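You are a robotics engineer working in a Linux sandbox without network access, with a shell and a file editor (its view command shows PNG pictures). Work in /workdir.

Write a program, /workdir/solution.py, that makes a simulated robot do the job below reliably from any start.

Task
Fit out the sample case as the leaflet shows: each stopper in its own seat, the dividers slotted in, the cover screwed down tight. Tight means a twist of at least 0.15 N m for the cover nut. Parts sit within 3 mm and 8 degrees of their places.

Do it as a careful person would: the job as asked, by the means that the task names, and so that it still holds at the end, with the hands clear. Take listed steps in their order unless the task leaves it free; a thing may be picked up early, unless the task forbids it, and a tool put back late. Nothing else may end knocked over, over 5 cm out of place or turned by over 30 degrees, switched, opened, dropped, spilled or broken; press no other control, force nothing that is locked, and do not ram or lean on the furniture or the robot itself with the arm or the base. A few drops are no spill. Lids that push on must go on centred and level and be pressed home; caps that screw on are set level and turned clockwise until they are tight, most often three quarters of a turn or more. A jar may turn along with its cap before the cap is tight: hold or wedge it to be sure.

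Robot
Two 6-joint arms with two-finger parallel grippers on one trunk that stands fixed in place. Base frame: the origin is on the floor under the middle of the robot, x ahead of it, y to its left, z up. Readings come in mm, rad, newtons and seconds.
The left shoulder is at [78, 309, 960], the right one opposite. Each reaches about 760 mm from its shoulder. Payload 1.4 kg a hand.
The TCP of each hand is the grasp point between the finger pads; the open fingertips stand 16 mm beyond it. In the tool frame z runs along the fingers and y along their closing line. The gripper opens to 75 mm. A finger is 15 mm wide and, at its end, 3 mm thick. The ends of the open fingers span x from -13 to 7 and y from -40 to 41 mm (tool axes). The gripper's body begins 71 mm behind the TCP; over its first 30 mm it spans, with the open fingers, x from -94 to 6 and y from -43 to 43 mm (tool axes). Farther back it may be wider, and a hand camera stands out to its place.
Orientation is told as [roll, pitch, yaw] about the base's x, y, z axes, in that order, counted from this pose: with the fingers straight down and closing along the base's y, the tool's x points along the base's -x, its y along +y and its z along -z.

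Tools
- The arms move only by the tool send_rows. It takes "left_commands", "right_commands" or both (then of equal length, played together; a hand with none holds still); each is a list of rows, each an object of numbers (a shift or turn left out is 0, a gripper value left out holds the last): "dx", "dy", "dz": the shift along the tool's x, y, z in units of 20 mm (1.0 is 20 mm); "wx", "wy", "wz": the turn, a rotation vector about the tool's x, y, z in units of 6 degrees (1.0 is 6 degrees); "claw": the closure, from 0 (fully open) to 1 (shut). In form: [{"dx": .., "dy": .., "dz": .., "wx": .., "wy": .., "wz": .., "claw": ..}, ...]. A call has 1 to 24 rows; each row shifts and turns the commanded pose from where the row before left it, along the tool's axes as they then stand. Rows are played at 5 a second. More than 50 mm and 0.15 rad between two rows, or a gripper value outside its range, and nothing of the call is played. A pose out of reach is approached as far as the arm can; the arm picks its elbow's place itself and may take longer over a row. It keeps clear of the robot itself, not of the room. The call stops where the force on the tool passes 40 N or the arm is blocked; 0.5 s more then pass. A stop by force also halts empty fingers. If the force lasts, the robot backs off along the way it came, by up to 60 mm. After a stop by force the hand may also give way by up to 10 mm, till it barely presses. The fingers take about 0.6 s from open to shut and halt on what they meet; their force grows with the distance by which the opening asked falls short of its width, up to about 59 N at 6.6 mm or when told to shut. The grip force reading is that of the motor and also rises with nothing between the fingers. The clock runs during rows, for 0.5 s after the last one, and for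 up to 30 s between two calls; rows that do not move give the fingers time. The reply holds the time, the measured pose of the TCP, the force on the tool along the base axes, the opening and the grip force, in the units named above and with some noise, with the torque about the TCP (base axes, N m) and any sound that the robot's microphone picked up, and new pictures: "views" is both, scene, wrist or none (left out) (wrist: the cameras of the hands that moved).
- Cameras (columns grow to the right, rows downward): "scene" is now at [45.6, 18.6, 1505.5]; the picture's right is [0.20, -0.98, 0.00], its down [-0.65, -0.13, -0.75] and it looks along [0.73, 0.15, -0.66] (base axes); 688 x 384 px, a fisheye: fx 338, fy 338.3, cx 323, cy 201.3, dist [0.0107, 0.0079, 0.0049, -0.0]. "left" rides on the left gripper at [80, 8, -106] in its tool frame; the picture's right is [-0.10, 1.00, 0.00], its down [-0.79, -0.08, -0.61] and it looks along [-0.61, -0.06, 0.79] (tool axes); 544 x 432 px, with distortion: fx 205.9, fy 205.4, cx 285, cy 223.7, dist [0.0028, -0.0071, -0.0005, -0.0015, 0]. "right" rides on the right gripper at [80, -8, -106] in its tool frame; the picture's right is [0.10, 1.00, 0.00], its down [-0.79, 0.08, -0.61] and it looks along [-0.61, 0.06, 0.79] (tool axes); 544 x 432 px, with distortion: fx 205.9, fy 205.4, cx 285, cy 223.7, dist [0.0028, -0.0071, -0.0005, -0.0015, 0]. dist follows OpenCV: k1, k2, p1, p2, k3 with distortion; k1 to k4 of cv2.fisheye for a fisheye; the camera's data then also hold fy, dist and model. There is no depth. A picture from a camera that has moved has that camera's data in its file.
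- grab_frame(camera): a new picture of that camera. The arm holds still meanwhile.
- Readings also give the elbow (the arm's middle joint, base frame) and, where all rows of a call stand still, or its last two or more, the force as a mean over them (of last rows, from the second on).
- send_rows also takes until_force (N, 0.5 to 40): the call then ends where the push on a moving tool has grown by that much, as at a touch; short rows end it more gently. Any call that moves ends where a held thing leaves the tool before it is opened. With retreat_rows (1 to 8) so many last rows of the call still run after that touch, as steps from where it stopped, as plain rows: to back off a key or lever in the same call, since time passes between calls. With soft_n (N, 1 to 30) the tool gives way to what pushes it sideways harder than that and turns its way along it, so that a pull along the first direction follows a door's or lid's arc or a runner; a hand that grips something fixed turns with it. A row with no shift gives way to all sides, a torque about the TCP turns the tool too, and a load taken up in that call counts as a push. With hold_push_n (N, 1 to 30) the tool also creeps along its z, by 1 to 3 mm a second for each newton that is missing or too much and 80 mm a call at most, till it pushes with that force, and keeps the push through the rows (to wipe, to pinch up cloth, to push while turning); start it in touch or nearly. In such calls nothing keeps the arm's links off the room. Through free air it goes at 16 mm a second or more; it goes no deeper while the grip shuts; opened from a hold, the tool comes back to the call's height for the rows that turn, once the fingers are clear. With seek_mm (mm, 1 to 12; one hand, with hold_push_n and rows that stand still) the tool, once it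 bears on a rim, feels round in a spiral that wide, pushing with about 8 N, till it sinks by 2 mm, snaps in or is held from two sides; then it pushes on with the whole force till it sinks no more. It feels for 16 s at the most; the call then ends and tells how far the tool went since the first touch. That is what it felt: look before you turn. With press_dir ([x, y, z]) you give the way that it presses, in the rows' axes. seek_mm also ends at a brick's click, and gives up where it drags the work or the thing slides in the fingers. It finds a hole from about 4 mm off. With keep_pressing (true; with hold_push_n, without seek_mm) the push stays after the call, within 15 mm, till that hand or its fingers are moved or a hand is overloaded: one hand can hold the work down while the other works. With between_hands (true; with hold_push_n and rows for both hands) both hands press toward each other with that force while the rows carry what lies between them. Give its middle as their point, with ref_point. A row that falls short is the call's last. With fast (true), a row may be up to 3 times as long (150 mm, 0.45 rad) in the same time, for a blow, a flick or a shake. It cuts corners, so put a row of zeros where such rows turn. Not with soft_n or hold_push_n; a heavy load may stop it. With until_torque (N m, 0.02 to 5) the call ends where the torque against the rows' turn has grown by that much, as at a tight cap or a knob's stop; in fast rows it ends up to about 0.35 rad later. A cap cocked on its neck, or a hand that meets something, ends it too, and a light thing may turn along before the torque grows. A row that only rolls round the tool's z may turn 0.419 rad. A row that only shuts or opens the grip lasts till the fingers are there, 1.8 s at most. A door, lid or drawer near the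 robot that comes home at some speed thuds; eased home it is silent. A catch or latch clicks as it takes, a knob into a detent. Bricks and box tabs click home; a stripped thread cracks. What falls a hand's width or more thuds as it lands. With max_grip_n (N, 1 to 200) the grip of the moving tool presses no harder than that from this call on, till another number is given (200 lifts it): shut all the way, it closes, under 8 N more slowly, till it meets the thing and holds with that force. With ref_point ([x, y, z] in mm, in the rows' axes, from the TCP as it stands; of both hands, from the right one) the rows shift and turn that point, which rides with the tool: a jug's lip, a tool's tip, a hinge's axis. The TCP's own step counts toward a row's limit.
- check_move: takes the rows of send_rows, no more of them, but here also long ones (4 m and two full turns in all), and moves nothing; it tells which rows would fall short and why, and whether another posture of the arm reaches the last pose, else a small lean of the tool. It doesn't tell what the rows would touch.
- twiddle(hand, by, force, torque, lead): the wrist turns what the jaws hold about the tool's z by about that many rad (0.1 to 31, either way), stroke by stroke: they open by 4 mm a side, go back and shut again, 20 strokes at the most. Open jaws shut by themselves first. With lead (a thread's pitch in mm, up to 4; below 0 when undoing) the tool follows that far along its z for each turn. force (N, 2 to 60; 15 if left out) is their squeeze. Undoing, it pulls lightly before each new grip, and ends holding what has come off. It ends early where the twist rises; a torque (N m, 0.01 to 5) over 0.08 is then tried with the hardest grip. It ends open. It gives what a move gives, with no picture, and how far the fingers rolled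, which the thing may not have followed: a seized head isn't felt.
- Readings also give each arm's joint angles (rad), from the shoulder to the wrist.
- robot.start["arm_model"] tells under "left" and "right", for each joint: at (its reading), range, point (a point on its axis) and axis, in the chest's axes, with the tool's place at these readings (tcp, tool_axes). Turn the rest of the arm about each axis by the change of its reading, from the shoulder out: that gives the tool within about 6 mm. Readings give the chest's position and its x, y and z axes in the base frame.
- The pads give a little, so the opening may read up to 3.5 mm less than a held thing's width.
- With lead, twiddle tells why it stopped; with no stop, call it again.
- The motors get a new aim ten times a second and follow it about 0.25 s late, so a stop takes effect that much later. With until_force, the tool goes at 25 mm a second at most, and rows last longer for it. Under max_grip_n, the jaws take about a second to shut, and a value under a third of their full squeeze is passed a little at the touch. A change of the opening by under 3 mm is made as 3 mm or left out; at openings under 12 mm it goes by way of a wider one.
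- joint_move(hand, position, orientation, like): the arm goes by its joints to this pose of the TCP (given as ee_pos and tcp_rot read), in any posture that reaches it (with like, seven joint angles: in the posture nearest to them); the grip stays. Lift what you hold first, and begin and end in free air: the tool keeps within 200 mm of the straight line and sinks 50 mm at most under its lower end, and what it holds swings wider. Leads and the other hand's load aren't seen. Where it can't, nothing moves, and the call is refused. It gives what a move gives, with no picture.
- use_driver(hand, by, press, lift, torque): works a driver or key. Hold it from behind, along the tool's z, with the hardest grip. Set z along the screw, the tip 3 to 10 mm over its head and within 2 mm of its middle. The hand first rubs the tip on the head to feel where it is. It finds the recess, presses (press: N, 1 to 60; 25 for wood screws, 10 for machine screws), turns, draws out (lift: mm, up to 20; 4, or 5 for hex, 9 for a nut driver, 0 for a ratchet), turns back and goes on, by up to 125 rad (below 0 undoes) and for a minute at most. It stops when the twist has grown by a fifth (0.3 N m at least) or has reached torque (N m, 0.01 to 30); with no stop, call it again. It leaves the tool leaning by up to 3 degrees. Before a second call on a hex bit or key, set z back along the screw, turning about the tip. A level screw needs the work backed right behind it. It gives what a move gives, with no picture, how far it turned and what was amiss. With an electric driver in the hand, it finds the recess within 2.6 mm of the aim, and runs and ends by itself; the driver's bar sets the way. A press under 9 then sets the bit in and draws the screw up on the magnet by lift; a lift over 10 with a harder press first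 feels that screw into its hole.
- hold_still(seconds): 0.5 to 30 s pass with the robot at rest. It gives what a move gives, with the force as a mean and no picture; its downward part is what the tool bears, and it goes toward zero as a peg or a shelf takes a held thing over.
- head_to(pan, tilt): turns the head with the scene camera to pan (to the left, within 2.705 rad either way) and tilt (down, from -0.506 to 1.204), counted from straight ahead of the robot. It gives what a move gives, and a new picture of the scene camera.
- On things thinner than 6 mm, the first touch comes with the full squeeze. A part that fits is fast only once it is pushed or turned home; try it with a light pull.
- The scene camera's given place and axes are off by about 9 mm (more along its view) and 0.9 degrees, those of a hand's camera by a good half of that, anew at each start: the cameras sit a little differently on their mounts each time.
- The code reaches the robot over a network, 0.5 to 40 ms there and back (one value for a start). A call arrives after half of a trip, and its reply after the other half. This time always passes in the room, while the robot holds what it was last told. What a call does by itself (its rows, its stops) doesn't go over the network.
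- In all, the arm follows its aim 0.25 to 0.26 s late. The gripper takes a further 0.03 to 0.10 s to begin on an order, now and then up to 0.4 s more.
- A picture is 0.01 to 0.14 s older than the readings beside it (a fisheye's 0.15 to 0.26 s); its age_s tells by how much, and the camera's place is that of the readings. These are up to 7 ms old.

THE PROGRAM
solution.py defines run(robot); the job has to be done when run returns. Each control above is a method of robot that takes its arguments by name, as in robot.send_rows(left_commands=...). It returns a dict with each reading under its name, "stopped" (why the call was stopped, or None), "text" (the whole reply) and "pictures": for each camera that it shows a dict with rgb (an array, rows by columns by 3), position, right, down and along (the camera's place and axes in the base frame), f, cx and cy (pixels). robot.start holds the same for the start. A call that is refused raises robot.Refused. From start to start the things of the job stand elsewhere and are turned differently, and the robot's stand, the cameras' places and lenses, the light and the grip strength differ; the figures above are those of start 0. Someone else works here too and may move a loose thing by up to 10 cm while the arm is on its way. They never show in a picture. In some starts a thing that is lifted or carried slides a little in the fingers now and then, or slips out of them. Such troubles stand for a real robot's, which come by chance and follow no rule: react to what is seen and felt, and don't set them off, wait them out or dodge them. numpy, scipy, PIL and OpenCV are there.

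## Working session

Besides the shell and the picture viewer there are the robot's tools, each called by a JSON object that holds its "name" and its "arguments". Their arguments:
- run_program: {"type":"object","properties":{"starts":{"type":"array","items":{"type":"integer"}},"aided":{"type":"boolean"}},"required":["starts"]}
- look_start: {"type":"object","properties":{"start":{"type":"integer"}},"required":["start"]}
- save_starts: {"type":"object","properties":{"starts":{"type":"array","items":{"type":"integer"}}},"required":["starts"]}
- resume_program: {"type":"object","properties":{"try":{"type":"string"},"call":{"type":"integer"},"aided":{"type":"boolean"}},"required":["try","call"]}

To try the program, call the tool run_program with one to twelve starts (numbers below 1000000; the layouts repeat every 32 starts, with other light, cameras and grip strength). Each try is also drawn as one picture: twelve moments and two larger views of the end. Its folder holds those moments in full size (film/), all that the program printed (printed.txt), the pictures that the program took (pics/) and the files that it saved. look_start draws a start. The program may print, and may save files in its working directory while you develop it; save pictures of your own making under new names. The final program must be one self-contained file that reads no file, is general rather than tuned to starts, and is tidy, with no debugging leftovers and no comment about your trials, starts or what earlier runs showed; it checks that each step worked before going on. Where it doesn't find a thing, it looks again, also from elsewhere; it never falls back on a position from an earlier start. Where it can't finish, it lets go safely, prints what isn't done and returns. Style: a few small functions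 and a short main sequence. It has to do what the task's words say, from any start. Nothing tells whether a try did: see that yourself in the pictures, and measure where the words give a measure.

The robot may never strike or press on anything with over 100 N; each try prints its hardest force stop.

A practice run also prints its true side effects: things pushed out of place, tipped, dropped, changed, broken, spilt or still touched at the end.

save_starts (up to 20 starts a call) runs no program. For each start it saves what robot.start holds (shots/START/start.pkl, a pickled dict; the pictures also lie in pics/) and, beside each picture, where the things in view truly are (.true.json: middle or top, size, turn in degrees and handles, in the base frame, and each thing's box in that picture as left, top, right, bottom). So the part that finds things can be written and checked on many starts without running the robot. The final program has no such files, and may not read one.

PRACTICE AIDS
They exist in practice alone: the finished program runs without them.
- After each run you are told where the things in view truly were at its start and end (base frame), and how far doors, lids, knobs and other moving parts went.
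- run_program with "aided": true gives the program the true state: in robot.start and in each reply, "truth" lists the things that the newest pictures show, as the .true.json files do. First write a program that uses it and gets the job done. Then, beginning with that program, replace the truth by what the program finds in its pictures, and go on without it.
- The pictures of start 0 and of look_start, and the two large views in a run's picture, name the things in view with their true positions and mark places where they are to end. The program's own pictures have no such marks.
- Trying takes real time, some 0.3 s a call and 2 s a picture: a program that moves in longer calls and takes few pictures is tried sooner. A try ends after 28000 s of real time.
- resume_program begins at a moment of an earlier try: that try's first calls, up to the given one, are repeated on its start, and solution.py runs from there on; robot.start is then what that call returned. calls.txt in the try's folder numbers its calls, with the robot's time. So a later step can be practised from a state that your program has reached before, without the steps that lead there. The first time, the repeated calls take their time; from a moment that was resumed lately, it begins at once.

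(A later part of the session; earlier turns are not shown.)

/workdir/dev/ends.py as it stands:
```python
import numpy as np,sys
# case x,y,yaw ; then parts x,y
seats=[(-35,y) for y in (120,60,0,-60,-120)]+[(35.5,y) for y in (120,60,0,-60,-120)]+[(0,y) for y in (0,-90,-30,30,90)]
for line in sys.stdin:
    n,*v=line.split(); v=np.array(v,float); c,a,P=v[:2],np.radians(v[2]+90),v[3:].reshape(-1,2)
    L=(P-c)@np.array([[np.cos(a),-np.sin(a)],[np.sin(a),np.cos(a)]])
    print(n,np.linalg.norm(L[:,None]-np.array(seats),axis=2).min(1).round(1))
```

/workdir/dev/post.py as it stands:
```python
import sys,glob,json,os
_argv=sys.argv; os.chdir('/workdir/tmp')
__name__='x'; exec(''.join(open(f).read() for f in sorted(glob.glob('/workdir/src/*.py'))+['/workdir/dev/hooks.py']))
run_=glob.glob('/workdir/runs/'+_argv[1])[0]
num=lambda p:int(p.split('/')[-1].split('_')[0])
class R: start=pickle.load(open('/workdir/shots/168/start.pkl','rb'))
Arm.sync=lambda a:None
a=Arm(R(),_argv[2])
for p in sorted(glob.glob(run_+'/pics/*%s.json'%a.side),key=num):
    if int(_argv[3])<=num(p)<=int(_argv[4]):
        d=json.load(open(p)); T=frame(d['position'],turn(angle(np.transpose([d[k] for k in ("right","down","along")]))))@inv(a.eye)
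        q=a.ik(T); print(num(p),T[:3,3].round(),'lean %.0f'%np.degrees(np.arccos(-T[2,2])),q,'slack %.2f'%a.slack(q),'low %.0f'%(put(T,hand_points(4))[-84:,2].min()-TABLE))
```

View /workdir/runs/075_start663/film.png

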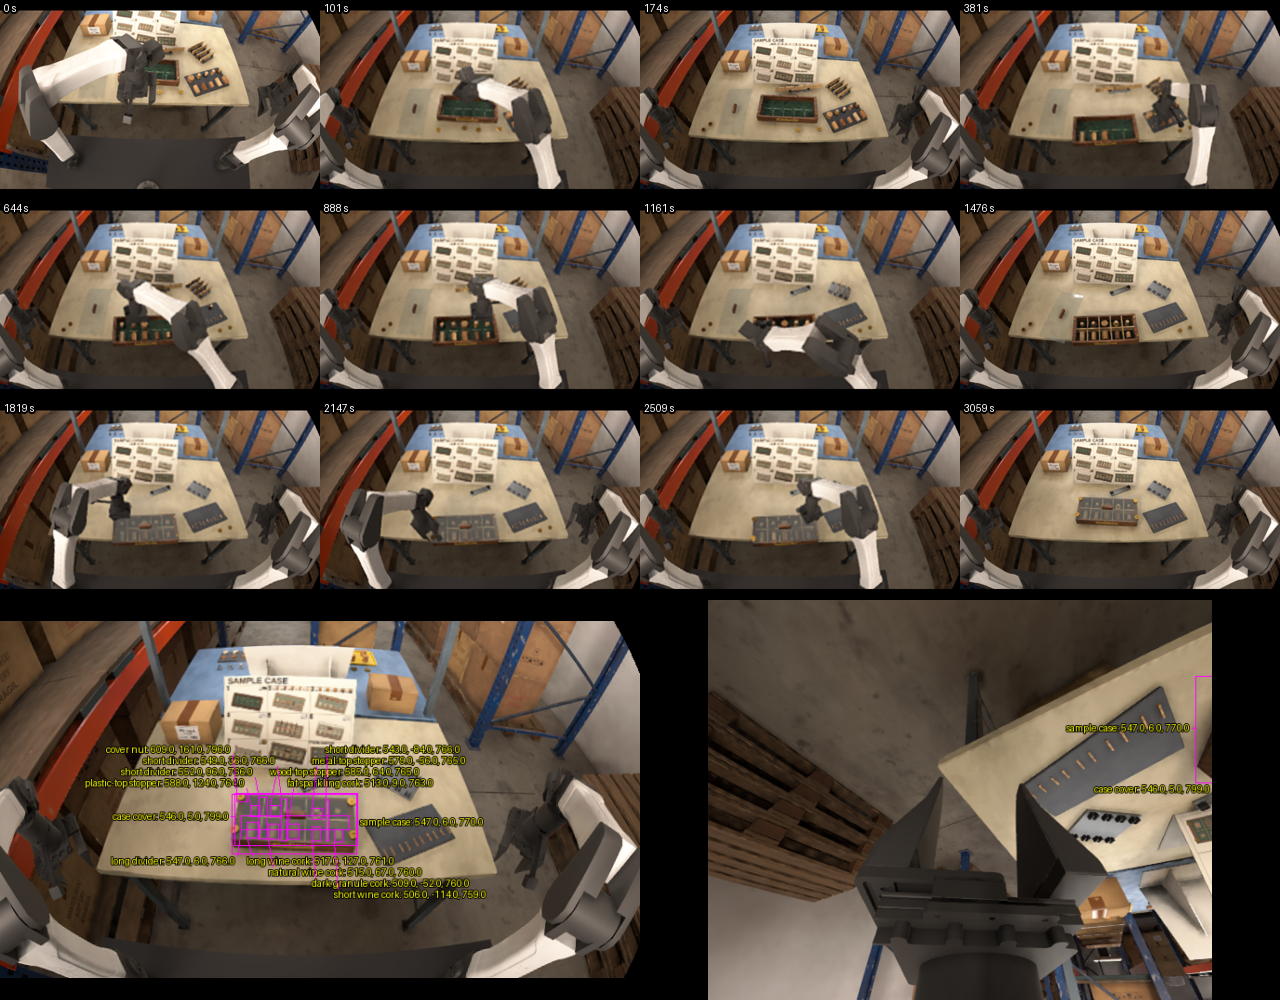

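```bash
cd /workdir && export OMP_NUM_THREADS=1; python dev/post.py 075_start663 left 725 830; python dev/p.py 075_start663 4 0.72 728-830:left
```

```text
730 [668.  -7. 814.] lean 52 [0.46 1.25 0.76 0.22 1.56 0.03] slack 0.31 low 51
734 [715.  49. 793.] lean 57 [ 0.29  1.44  0.52  0.33  0.99 -1.19] slack 0.07 low 27
744 [618. -45. 812.] lean 45 [0.55 1.23 0.71 0.42 1.55 0.01] slack 0.26 low 68
756 [626. -64. 813.] lean 50 [0.57 1.23 0.77 0.27 1.56 0.03] slack 0.32 low 56
767 [626. -67. 811.] lean 49 [0.57 1.29 0.65 0.36 1.56 0.03] slack 0.20 low 57
778 [622. -62. 812.] lean 48 [0.57 1.24 0.74 0.32 1.56 0.03] slack 0.29 low 59
801 [625.  29. 807.] lean 45 [ 0.37  1.15  0.87  0.43  1.18 -0.34] slack 0.42 low 63
803 [626.  25. 788.] lean 44 [ 0.37  1.21  0.83  0.42  1.18 -0.35] slack 0.38 low 45
808 [623.  19. 773.] lean 44 [ 0.39  1.22  0.88  0.35  1.21 -0.35] slack 0.43 low 30
813 [621.  20. 808.] lean 43 [ 0.39  1.17  0.82  0.48  1.21 -0.35] slack 0.37 low 67
818 [417. 143. 839.] lean 42 [ 0.21  0.47  1.88  0.6   0.86 -1.15] slack 0.79 low 101
823 [418. 144. 836.] lean 42 [ 0.21  0.49  1.86  0.62  0.86 -1.18] slack 0.79 low 98
826 [420. 147. 835.] lean 40 [ 0.21  0.49  1.86  0.61  0.88 -1.18] slack 0.81 low 100
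830 [419. 144. 815.] lean 40 [ 0.22  0.55  1.86  0.58  0.88 -1.17] slack 0.81 low 81
14
```

View /workdir/tmp/a.png

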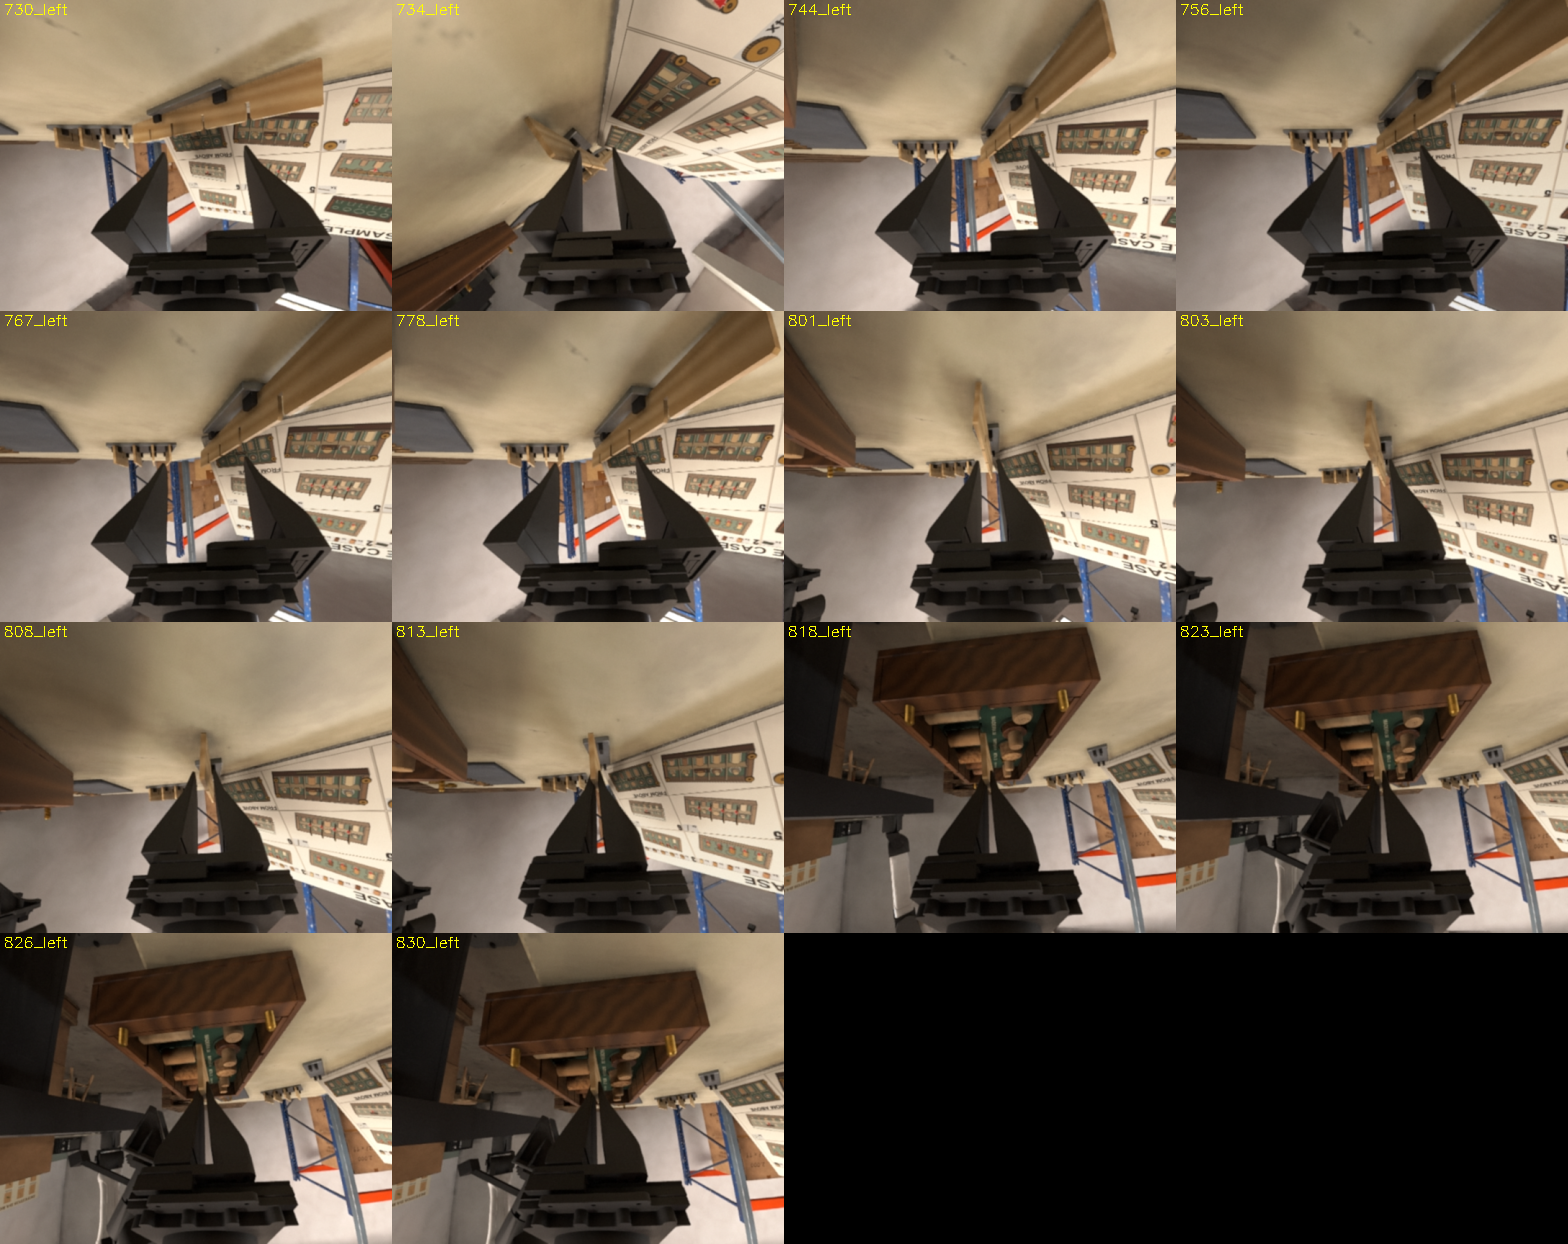

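{"name": "run_program", "arguments": {"starts": [729,762,795,904,946,995]}}

```text
start 729: the program ran to its end; ended at 2740 s after 1785 calls; force stops 0; side effects: none; picture: runs/076_start729/film.png
truly, at the start (base frame, mm): sample case middle [594.0, -5.0, 770.0], turned -84.0 degrees; long wine cork middle [446.0, -413.0, 760.0], turned -98.0 degrees; natural wine cork middle [466.0, -262.0, 760.0], turned -98.0 degrees; fat sparkling cork middle [439.0, -464.0, 763.0], turned -98.0 degrees; dark granule cork middle [460.0, -312.0, 759.0], turned -98.0 degrees; short wine cork middle [453.0, -363.0, 759.0], turned -98.0 degrees; plastic-top stopper middle [524.0, -372.0, 764.0], turned -98.0 degrees; wood-top stopper middle [511.0, -473.0, 765.0], turned -98.0 degrees; jar bung middle [538.0, -271.0, 760.0], turned -98.0 degrees; metal-top stopper middle [531.0, -322.0, 764.0], turned -98.0 degrees; tapered flask cork middle [517.0, -423.0, 764.0], turned -98.0 degrees; long divider middle [748.0, 0.0, 766.0], turned -94.0 degrees; short divider middle [657.0, -272.0, 766.0], turned -80.0 degrees; short divider middle [693.0, -266.0, 766.0], turned -80.0 degrees; short divider middle [728.0, -260.0, 766.0], turned -80.0 degrees; short divider middle [764.0, -254.0, 766.0], turned -80.0 degrees
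truly, at the end (base frame, mm): sample case middle [571.0, -4.0, 770.0], turned -85.0 degrees; long wine cork middle [524.0, 113.0, 761.0], turned -85.0 degrees; natural wine cork middle [531.0, 52.0, 760.0], turned -84.0 degrees; fat sparkling cork middle [537.0, -8.0, 763.0], turned -85.0 degrees; dark granule cork middle [541.0, -69.0, 760.0], turned -84.0 degrees; short wine cork middle [546.0, -127.0, 759.0], turned -85.0 degrees; plastic-top stopper middle [596.0, 119.0, 765.0], turned -75.0 degrees; wood-top stopper middle [600.0, 58.0, 765.0], turned -54.0 degrees; metal-top stopper middle [611.0, -62.0, 765.0], turned -94.0 degrees; tapered flask cork middle [616.0, -121.0, 765.0], turned -95.0 degrees; long divider middle [571.0, -4.0, 766.0], turned -85.0 degrees; short divider middle [579.0, -94.0, 766.0], turned 5.0 degrees; short divider middle [574.0, -34.0, 766.0], turned 5.0 degrees; short divider middle [569.0, 26.0, 766.0], turned 5.0 degrees; short divider middle [563.0, 86.0, 766.0], turned 5.0 degrees; case cover middle [570.0, -4.0, 799.0], turned -85.0 degrees
Trouble: the cover nut isn't where it was.
The case is fitted out and its cover is screwed down.

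start 762: the program ran to its end; ended at 3357 s after 2187 calls; force stops 0; side effects: none; picture: runs/076_start762/film.png
truly, at the start (base frame, mm): sample case middle [603.0, 9.0, 770.0], turned -89.0 degrees; long wine cork middle [472.0, -414.0, 760.0], turned -90.0 degrees; natural wine cork middle [473.0, -261.0, 760.0], turned -90.0 degrees; fat sparkling cork middle [472.0, -465.0, 763.0], turned -90.0 degrees; dark granule cork middle [472.0, -312.0, 759.0], turned -90.0 degrees; short wine cork middle [472.0, -363.0, 759.0], turned -90.0 degrees; plastic-top stopper middle [544.0, -363.0, 764.0], turned -90.0 degrees; wood-top stopper middle [544.0, -465.0, 765.0], turned -90.0 degrees; jar bung middle [545.0, -261.0, 760.0], turned -90.0 degrees; metal-top stopper middle [544.0, -312.0, 764.0], turned -90.0 degrees; tapered flask cork middle [544.0, -414.0, 764.0], turned -90.0 degrees; long divider middle [748.0, -54.0, 766.0], turned -100.0 degrees; short divider middle [668.0, -314.0, 766.0], turned -96.0 degrees; short divider middle [703.0, -318.0, 766.0], turned -96.0 degrees; short divider middle [739.0, -322.0, 766.0], turned -96.0 degrees; short divider middle [775.0, -326.0, 766.0], turned -96.0 degrees
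truly, at the end (base frame, mm): sample case middle [581.0, 3.0, 770.0], turned -91.0 degrees; long wine cork middle [547.0, 124.0, 761.0], turned -90.0 degrees; natural wine cork middle [546.0, 63.0, 760.0], turned -90.0 degrees; fat sparkling cork middle [546.0, 2.0, 763.0], turned -90.0 degrees; dark granule cork middle [546.0, -57.0, 760.0], turned -90.0 degrees; short wine cork middle [546.0, -117.0, 759.0], turned -90.0 degrees; plastic-top stopper middle [618.0, 122.0, 765.0], turned -71.0 degrees; wood-top stopper middle [617.0, 62.0, 765.0], turned -90.0 degrees; metal-top stopper middle [616.0, -57.0, 764.0], turned -90.0 degrees; tapered flask cork middle [615.0, -118.0, 765.0], turned -90.0 degrees; long divider middle [581.0, 3.0, 766.0], turned -91.0 degrees; short divider middle [581.0, -87.0, 766.0], turned 180.0 degrees; short divider middle [581.0, -27.0, 766.0], turned 179.0 degrees; short divider middle [582.0, 33.0, 766.0], turned 180.0 degrees; short divider middle [582.0, 93.0, 766.0], turned 179.0 degrees; case cover middle [580.0, 2.0, 799.0], turned -91.0 degrees
Trouble: the cover nut isn't where it was.
Trouble: the fingers didn't get the short wine cork.
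Trouble: the short divider isn't where it was.
Trouble: the short divider doesn't go into its slots.
Trouble: the short divider doesn't go into its slots.
The case is fitted out and its cover is screwed down.

start 795: the program ran to its end; ended at 2936 s after 1909 calls; force stops 0; side effects: none; picture: runs/076_start795/film.png
truly, at the start (base frame, mm): sample case middle [587.0, 6.0, 770.0], turned -93.0 degrees; long wine cork middle [444.0, -374.0, 760.0], turned -86.0 degrees; natural wine cork middle [434.0, -222.0, 760.0], turned -86.0 degrees; fat sparkling cork middle [447.0, -425.0, 763.0], turned -86.0 degrees; dark granule cork middle [437.0, -273.0, 759.0], turned -86.0 degrees; short wine cork middle [440.0, -324.0, 759.0], turned -86.0 degrees; plastic-top stopper middle [512.0, -319.0, 764.0], turned -86.0 degrees; wood-top stopper middle [519.0, -421.0, 765.0], turned -86.0 degrees; jar bung middle [506.0, -217.0, 760.0], turned -86.0 degrees; metal-top stopper middle [509.0, -268.0, 764.0], turned -86.0 degrees; tapered flask cork middle [516.0, -370.0, 764.0], turned -86.0 degrees; long divider middle [721.0, -41.0, 766.0], turned -80.0 degrees; short divider middle [676.0, -289.0, 766.0], turned -88.0 degrees; short divider middle [711.0, -287.0, 766.0], turned -88.0 degrees; short divider middle [747.0, -286.0, 766.0], turned -88.0 degrees; short divider middle [783.0, -284.0, 766.0], turned -88.0 degrees
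truly, at the end (base frame, mm): sample case middle [566.0, 0.0, 770.0], turned -94.0 degrees; long wine cork middle [539.0, 121.0, 761.0], turned -94.0 degrees; natural wine cork middle [535.0, 64.0, 760.0], turned -94.0 degrees; fat sparkling cork middle [531.0, 1.0, 763.0], turned -94.0 degrees; dark granule cork middle [526.0, -58.0, 760.0], turned -94.0 degrees; short wine cork middle [523.0, -115.0, 759.0], turned -94.0 degrees; plastic-top stopper middle [610.0, 118.0, 765.0], turned -55.0 degrees; wood-top stopper middle [605.0, 57.0, 766.0], turned -75.0 degrees; metal-top stopper middle [596.0, -62.0, 764.0], turned -95.0 degrees; tapered flask cork middle [592.0, -122.0, 764.0], turned -94.0 degrees; long divider middle [566.0, 0.0, 766.0], turned -94.0 degrees; short divider middle [559.0, -89.0, 766.0], turned -4.0 degrees; short divider middle [564.0, -30.0, 766.0], turned -4.0 degrees; short divider middle [568.0, 30.0, 766.0], turned -4.0 degrees; short divider middle [572.0, 90.0, 766.0], turned -4.0 degrees; case cover middle [565.0, 1.0, 799.0], turned -94.0 degrees
Trouble: the right arm was stopped: stopped in row 1 (right hand): the held thing left the tool; the commanded pose is now the measured one.
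The case is fitted out and its cover is screwed down.

start 904: the program ran to its end; ended at 3125 s after 2098 calls; force stops 0; side effects: none; picture: runs/076_start904/film.png
truly, at the start (base frame, mm): sample case middle [569.0, -4.0, 770.0], turned -95.0 degrees; long wine cork middle [455.0, -382.0, 760.0], turned -91.0 degrees; natural wine cork middle [459.0, -229.0, 760.0], turned -91.0 degrees; fat sparkling cork middle [454.0, -433.0, 763.0], turned -91.0 degrees; dark granule cork middle [458.0, -280.0, 759.0], turned -91.0 degrees; short wine cork middle [456.0, -331.0, 759.0], turned -91.0 degrees; plastic-top stopper middle [528.0, -333.0, 764.0], turned -91.0 degrees; wood-top stopper middle [526.0, -435.0, 765.0], turned -91.0 degrees; jar bung middle [531.0, -231.0, 760.0], turned -91.0 degrees; metal-top stopper middle [530.0, -282.0, 764.0], turned -91.0 degrees; tapered flask cork middle [527.0, -384.0, 764.0], turned -91.0 degrees; long divider middle [743.0, 31.0, 766.0], turned -99.0 degrees; short divider middle [658.0, -331.0, 766.0], turned -77.0 degrees; short divider middle [693.0, -323.0, 766.0], turned -77.0 degrees; short divider middle [728.0, -314.0, 766.0], turned -77.0 degrees; short divider middle [763.0, -306.0, 766.0], turned -77.0 degrees
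truly, at the end (base frame, mm): sample case middle [547.0, -2.0, 770.0], turned -95.0 degrees; long wine cork middle [523.0, 119.0, 761.0], turned -95.0 degrees; natural wine cork middle [518.0, 61.0, 760.0], turned -95.0 degrees; fat sparkling cork middle [512.0, 0.0, 763.0], turned -95.0 degrees; dark granule cork middle [506.0, -59.0, 760.0], turned -95.0 degrees; short wine cork middle [500.0, -119.0, 759.0], turned -96.0 degrees; plastic-top stopper middle [593.0, 114.0, 764.0], turned -66.0 degrees; wood-top stopper middle [588.0, 53.0, 766.0], turned -73.0 degrees; metal-top stopper middle [576.0, -65.0, 764.0], turned -95.0 degrees; tapered flask cork middle [571.0, -126.0, 764.0], turned -95.0 degrees; long divider middle [547.0, -2.0, 766.0], turned -95.0 degrees; short divider middle [538.0, -92.0, 766.0], turned -6.0 degrees; short divider middle [544.0, -32.0, 766.0], turned -6.0 degrees; short divider middle [550.0, 28.0, 766.0], turned -5.0 degrees; short divider middle [556.0, 88.0, 766.0], turned -5.0 degrees; case cover middle [548.0, -3.0, 799.0], turned -95.0 degrees
Trouble: the cover nut isn't where it was.
Trouble: the plastic-top stopper isn't in its seat.
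Trouble: the nut isn't level on its stud.
The case is fitted out and its cover is screwed down.

start 946: the program ran to its end; ended at 2705 s after 1733 calls; force stops 0; side effects: none; picture: runs/076_start946/film.png
truly, at the start (base frame, mm): sample case middle [569.0, 4.0, 770.0], turned -90.0 degrees; long wine cork middle [454.0, -372.0, 760.0], turned -93.0 degrees; natural wine cork middle [463.0, -220.0, 760.0], turned -93.0 degrees; fat sparkling cork middle [451.0, -423.0, 763.0], turned -93.0 degrees; dark granule cork middle [460.0, -271.0, 759.0], turned -93.0 degrees; short wine cork middle [457.0, -322.0, 759.0], turned -93.0 degrees; plastic-top stopper middle [529.0, -326.0, 764.0], turned -93.0 degrees; wood-top stopper middle [523.0, -428.0, 765.0], turned -93.0 degrees; jar bung middle [535.0, -224.0, 760.0], turned -93.0 degrees; metal-top stopper middle [532.0, -275.0, 764.0], turned -93.0 degrees; tapered flask cork middle [526.0, -377.0, 764.0], turned -93.0 degrees; long divider middle [683.0, 7.0, 766.0], turned -90.0 degrees; short divider middle [671.0, -339.0, 766.0], turned -71.0 degrees; short divider middle [705.0, -328.0, 766.0], turned -71.0 degrees; short divider middle [739.0, -316.0, 766.0], turned -71.0 degrees; short divider middle [773.0, -305.0, 766.0], turned -71.0 degrees
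truly, at the end (base frame, mm): sample case middle [549.0, -4.0, 770.0], turned -92.0 degrees; long wine cork middle [518.0, 117.0, 761.0], turned -92.0 degrees; natural wine cork middle [515.0, 55.0, 760.0], turned -92.0 degrees; fat sparkling cork middle [513.0, -3.0, 763.0], turned -92.0 degrees; dark granule cork middle [511.0, -63.0, 760.0], turned -92.0 degrees; short wine cork middle [510.0, -122.0, 759.0], turned -92.0 degrees; plastic-top stopper middle [588.0, 114.0, 764.0], turned -73.0 degrees; wood-top stopper middle [587.0, 54.0, 766.0], turned -85.0 degrees; metal-top stopper middle [581.0, -66.0, 766.0], turned -101.0 degrees; tapered flask cork middle [578.0, -125.0, 765.0], turned -102.0 degrees; long divider middle [549.0, -5.0, 766.0], turned -92.0 degrees; short divider middle [545.0, -94.0, 766.0], turned -2.0 degrees; short divider middle [548.0, -34.0, 766.0], turned -2.0 degrees; short divider middle [550.0, 25.0, 766.0], turned -2.0 degrees; short divider middle [552.0, 86.0, 766.0], turned -2.0 degrees; case cover middle [549.0, -5.0, 799.0], turned -92.0 degrees
Trouble: the right arm was stopped: stopped in row 2 (right hand): the held thing left the tool; the commanded pose is now the measured one.
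The wood-top stopper has fallen out of the fingers.
Trouble: the cover nut isn't where it was.
The case is fitted out and its cover is screwed down.

start 995: the program ran to its end; ended at 2854 s after 1850 calls; force stops 0; side effects: none; picture: runs/076_start995/film.png
truly, at the start (base frame, mm): sample case middle [594.0, 18.0, 770.0], turned -89.0 degrees; long wine cork middle [464.0, -385.0, 760.0], turned -99.0 degrees; natural wine cork middle [489.0, -234.0, 760.0], turned -99.0 degrees; fat sparkling cork middle [456.0, -436.0, 763.0], turned -99.0 degrees; dark granule cork middle [481.0, -285.0, 759.0], turned -99.0 degrees; short wine cork middle [472.0, -335.0, 759.0], turned -99.0 degrees; plastic-top stopper middle [543.0, -347.0, 764.0], turned -99.0 degrees; wood-top stopper middle [527.0, -447.0, 765.0], turned -99.0 degrees; jar bung middle [560.0, -246.0, 760.0], turned -99.0 degrees; metal-top stopper middle [552.0, -296.0, 764.0], turned -99.0 degrees; tapered flask cork middle [535.0, -397.0, 764.0], turned -99.0 degrees; long divider middle [746.0, -13.0, 766.0], turned -84.0 degrees; short divider middle [659.0, -354.0, 766.0], turned -56.0 degrees; short divider middle [689.0, -333.0, 766.0], turned -56.0 degrees; short divider middle [719.0, -313.0, 766.0], turned -56.0 degrees; short divider middle [748.0, -293.0, 766.0], turned -56.0 degrees
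truly, at the end (base frame, mm): sample case middle [573.0, 9.0, 770.0], turned -90.0 degrees; long wine cork middle [539.0, 131.0, 761.0], turned -90.0 degrees; natural wine cork middle [538.0, 71.0, 760.0], turned -90.0 degrees; fat sparkling cork middle [539.0, 11.0, 763.0], turned -90.0 degrees; dark granule cork middle [539.0, -49.0, 760.0], turned -90.0 degrees; short wine cork middle [538.0, -111.0, 759.0], turned -90.0 degrees; plastic-top stopper middle [609.0, 130.0, 764.0], turned -50.0 degrees; wood-top stopper middle [609.0, 69.0, 765.0], turned -90.0 degrees; metal-top stopper middle [608.0, -52.0, 765.0], turned -100.0 degrees; tapered flask cork middle [608.0, -110.0, 765.0], turned -100.0 degrees; long divider middle [573.0, 9.0, 766.0], turned -90.0 degrees; short divider middle [573.0, -81.0, 766.0], turned 0.0 degrees; short divider middle [574.0, -21.0, 766.0], turned 0.0 degrees; short divider middle [574.0, 39.0, 766.0], turned 0.0 degrees; short divider middle [574.0, 99.0, 766.0], turned -1.0 degrees; case cover middle [573.0, 9.0, 799.0], turned -91.0 degrees
The case is fitted out and its cover is screwed down.
```

```bash
cd /workdir && export OMP_NUM_THREADS=1; python dev/ends.py <<'EOF'
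729 571 -4 -84.8 524 113 531 52 537 -8 541 -69 546 -127 596 119 600 58 611 -62 616 -121 571 -4 579 -94 574 -34 569 26 563 86
762 581.3 3 -90.5 547 124 546 63 546 2 546 -57 546 -117 618 122 617 62 616 -57 615 -118 581 3 581 -87 581 -27 582 33 582 93
795 566 0.2 -94.2 539 121 535 64 531 1 526 -58 523 -115 610 118 605 57 596 -62 592 -122 566 0 559 -89 564 -30 568 30 572 90
904 547 -2 -95.4 523 119 518 61 512 0 506 -59 500 -119 593 114 588 53 576 -65 571 -126 547 -2 538 -92 544 -32 550 28 556 88
946 549 -4.4 -92.3 518 117 515 55 513 -3 511 -63 510 -122 588 114 587 54 581 -66 578 -125 549 -5 545 -94 548 -34 550 25 552 86
995 573.4 9 -90.2 539 131 538 71 539 11 539 -49 538 -111 609 130 609 69 608 -52 608 -110 573 9 573 -81 574 -21 574 39 574 99
EOF
ls runs/076_start729/film | tail -4; cmp solution.py tmp/final_3.py && cmp solution.py runs/076_start729/solution.py && echo same
python - <<'EOF'
import cv2,glob,numpy as np
ims=[]
for d in sorted(glob.glob('/workdir/runs/07[56]_*')):
    f=sorted(glob.glob(d+'/film/*')); 
    ims.append((d,f))
print(ims[0][1], [cv2.imread(p).shape for p in ims[0][1] if p.endswith('png')][-3:])
EOF
```

```text
729 [1.4 0.7 1.2 2.2 1.1 0.6 1.3 1.7 1.4 0.  0.4 0.3 0.7 0.4]
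762 [0.8 0.9 1.3 0.4 0.8 0.7 0.8 0.4 1.  0.3 0.5 0.  0.4 0.1]
795 [1.7 1.5 1.8 1.2 2.  0.7 0.9 1.  0.6 0.2 0.7 0.3 0.2 0.6]
904 [1.8 0.2 1.3 0.8 1.2 0.6 1.4 0.7 1.2 0.  0.7 0.2 0.2 0.7]
946 [0.8 2.4 1.  0.6 1.2 1.3 0.2 1.1 1.8 0.6 0.5 0.4 0.6 0.8]
995 [1.9 2.  2.  2.  0.1 1.2 0.2 1.1 1.2 0.4 0.1 0.7 0.5 0.3]
08_1788s.png
09_2057s.png
10_2406s.png
11_2740s.png
same
['/workdir/runs/075_start564/film/00_0s.png', '/workdir/runs/075_start564/film/01_73s.png', '/workdir/runs/075_start564/film/02_176s.png', '/workdir/runs/075_start564/film/03_328s.png', '/workdir/runs/075_start564/film/04_544s.png', '/workdir/runs/075_start564/film/05_727s.png', '/workdir/runs/075_start564/film/06_1071s.png', '/workdir/runs/075_start564/film/07_1462s.png', '/workdir/runs/075_start564/film/08_1809s.png', '/workdir/runs/075_start564/film/09_2115s.png', '/workdir/runs/075_start564/film/10_2601s.png', '/workdir/runs/075_start564/film/11_2928s.png'] [(400, 640, 3), (400, 640, 3), (400, 640, 3)]
```

```bash
cd /workdir && python - <<'EOF'
import cv2,glob,numpy as np
num=lambda p:int(p.split('/')[-1].split('_')[0])
A,B=[],[]
for d in sorted(glob.glob('/workdir/runs/07[56]_*')):
    im=cv2.resize(cv2.imread(sorted(glob.glob(d+'/film/*'))[-1])[140:290,200:480],None,fx=1.9,fy=1.9,interpolation=cv2.INTER_CUBIC)
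    cv2.putText(im,d[-3:],(4,18),0,0.6,(0,0,255),2); A.append(im)
    P=sorted(glob.glob(d+'/pics/*.png'),key=num)
    im=cv2.imread(P[-2])[:300][::-1,::-1].copy(); cv2.putText(im,d[-3:],(4,18),0,0.6,(0,255,255),2); B.append(im)
for n,I in (('a',A),('b',B)): cv2.imwrite('/workdir/tmp/%s.png'%n,np.vstack([np.hstack(I[i:i+3]) for i in range(0,12,3)]))
EOF
```

```text
(no output)
```

View /workdir/tmp/a.png

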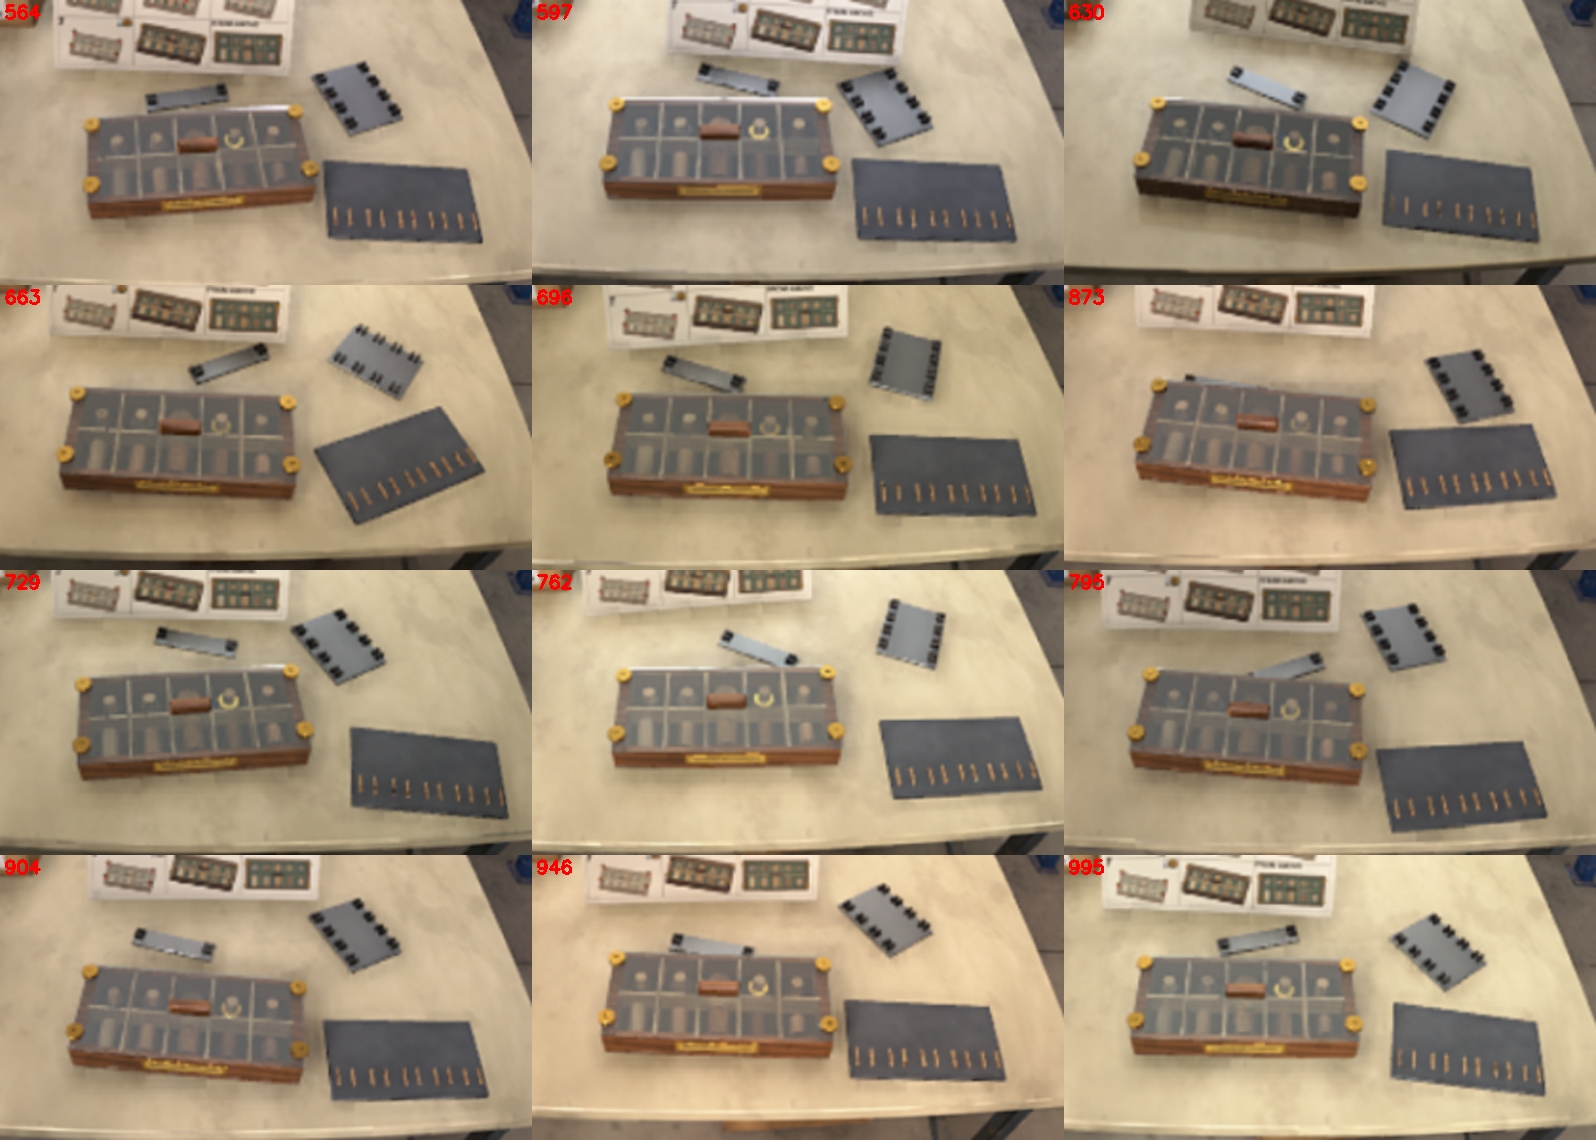

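View /workdir/tmp/b.png

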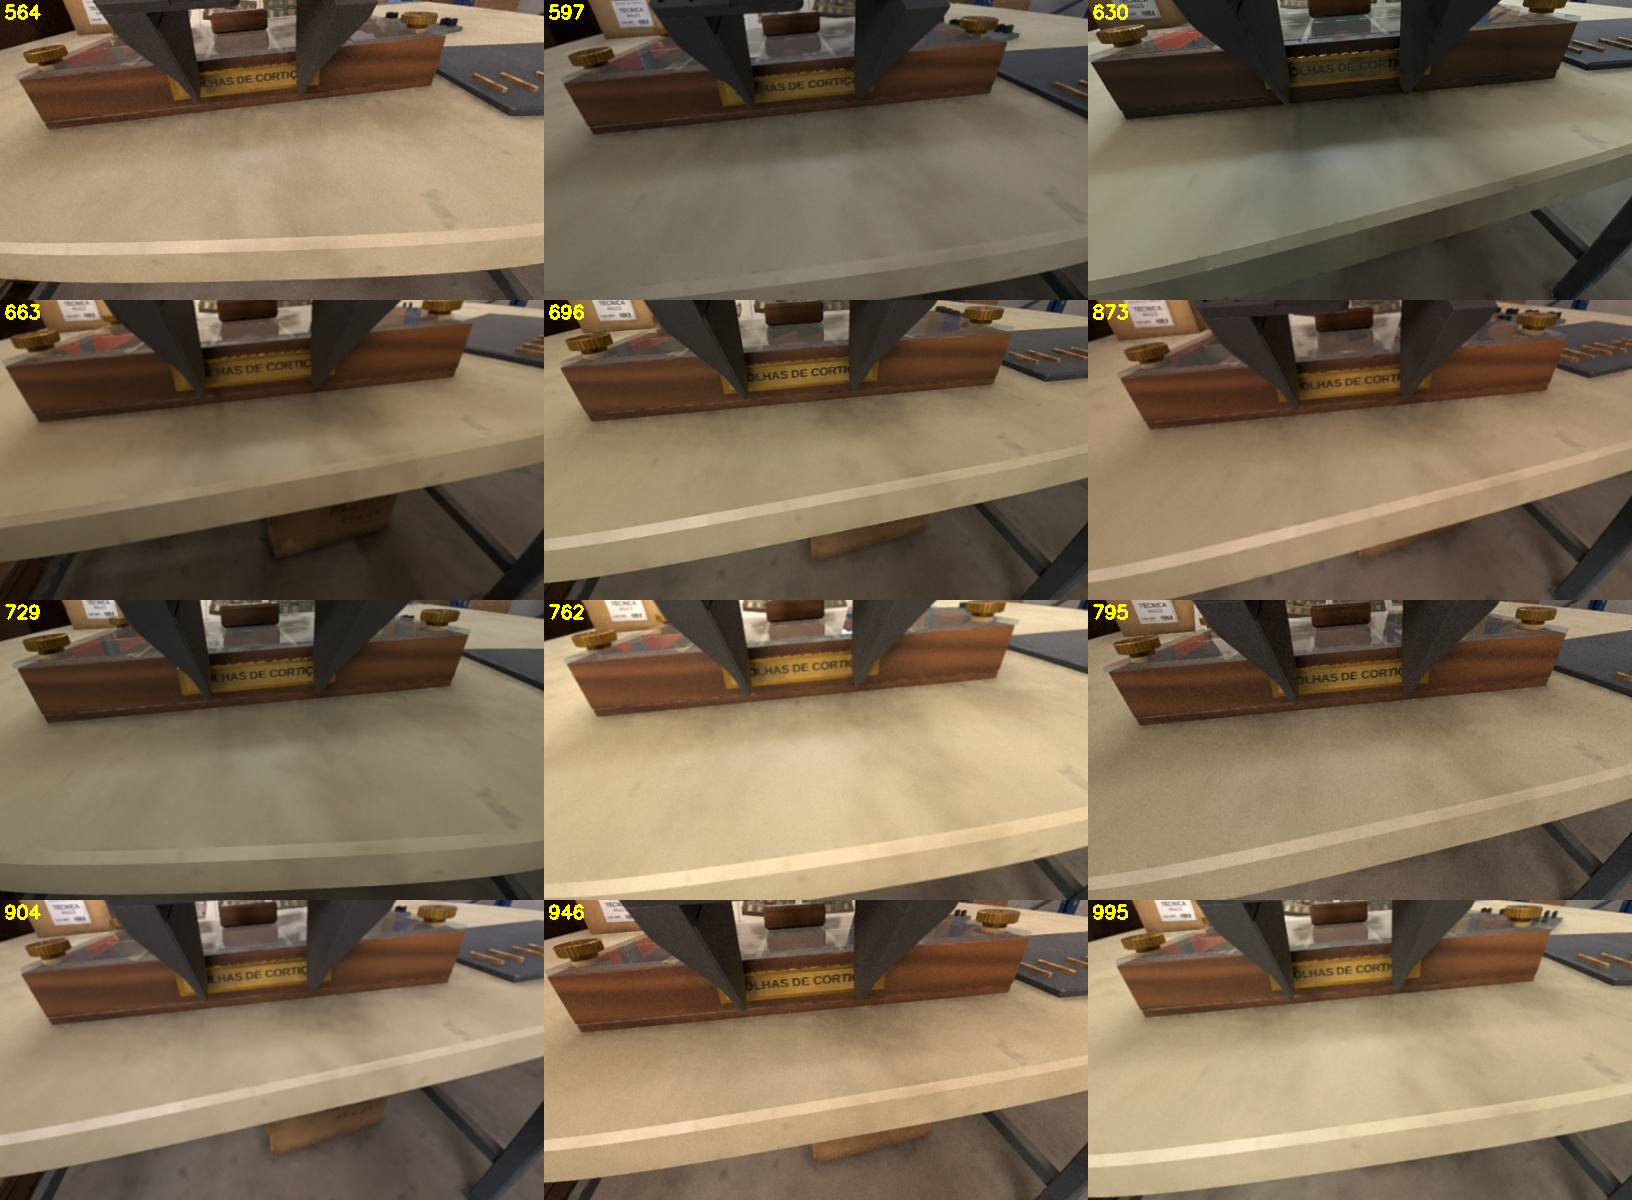

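```bash
cd /workdir && cmp solution.py runs/076_start995/solution.py && echo "same as tested"; grep -n -i "DEV\b\|debug\|trial\|truth\|pickle\|open(\|imwrite\|sleep\|TODO" solution.py; grep -o "#.*" solution.py | cut -c1-110; grep -n "print(" solution.py | cut -c1-140
```

```text
same as tested
# ---------------------------------------------------------------- the arms' geometry
# ---------------------------------------------------------------- seeing
# Things are unions of convex bodies. Their outlines are fitted to the colour edges of a picture.
# the turn that doesn't show
# the head's camera is the paler one
# ---------------------------------------------------------------- what the things are like (mm)
# A thing's origin is the middle of its foot. The case's x is its short axis; a divider's x is its normal.
# A stopper or a nut is round about its axis, and its last body is the one to be gripped.
# the heights of the seats' rims
# how far above the rim a stud's thread takes a nut, and its pitch
# the twist that a nut must have (N m)
# a loose divider lies, stands or leans
# ---------------------------------------------------------------- moving an arm with soft, sticky joints
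# how far a sliding joint trails its command
# the command that leaves a joint unloaded
# the short pulse that just makes a joint slip
# the height at which a hand passes over everything
# beyond this, shelving stands close beside the table
# near its full reach, the elbow swings too far for a pulse
# ---------------------------------------------------------------- knowing where things are
# how well an outline matches
# how far a calibrated hand may be off in height and tilt
# how a divider sits in its rack
# what has fallen may hide it; it is looked at again before it is used
# it has been seen from three sides, while this picture may show little of it
# ---------------------------------------------------------------- taking, carrying and setting down
# it has to be taken once more, with the fingers leaning far back
# ---------------------------------------------------------------- stoppers and nuts that lie awkwardly
# ---------------------------------------------------------------- bringing the case within reach, and back
# ---------------------------------------------------------------- the stoppers
# it has just been seen in its seat from three sides
# ---------------------------------------------------------------- the dividers
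# A divider can only be gripped squarely if its plane passes near the shoulder, so its rack is turned for that
# Its heel is the end at the hand, its toe the other one.
# fingers that grip deep meet the rim early
# ---------------------------------------------------------------- the cover and its nuts
# closed, it counts as solid
# from here a nut that falls stays on the table
# lowering draws the hand back a little
# the thread may not have caught it
# the thread holds it up
# it spins freely, so it has slid past the thread
# ---------------------------------------------------------------- the job
2075:            print(f"The {thing.name} has fallen out of the fingers.")
2100:            print(f"Trouble: {why}.")
2137:    print("Not done: " + "; ".join(name for name, *_ in undone) if undone else "The case is fitted out and its cover is screwed down.")
```

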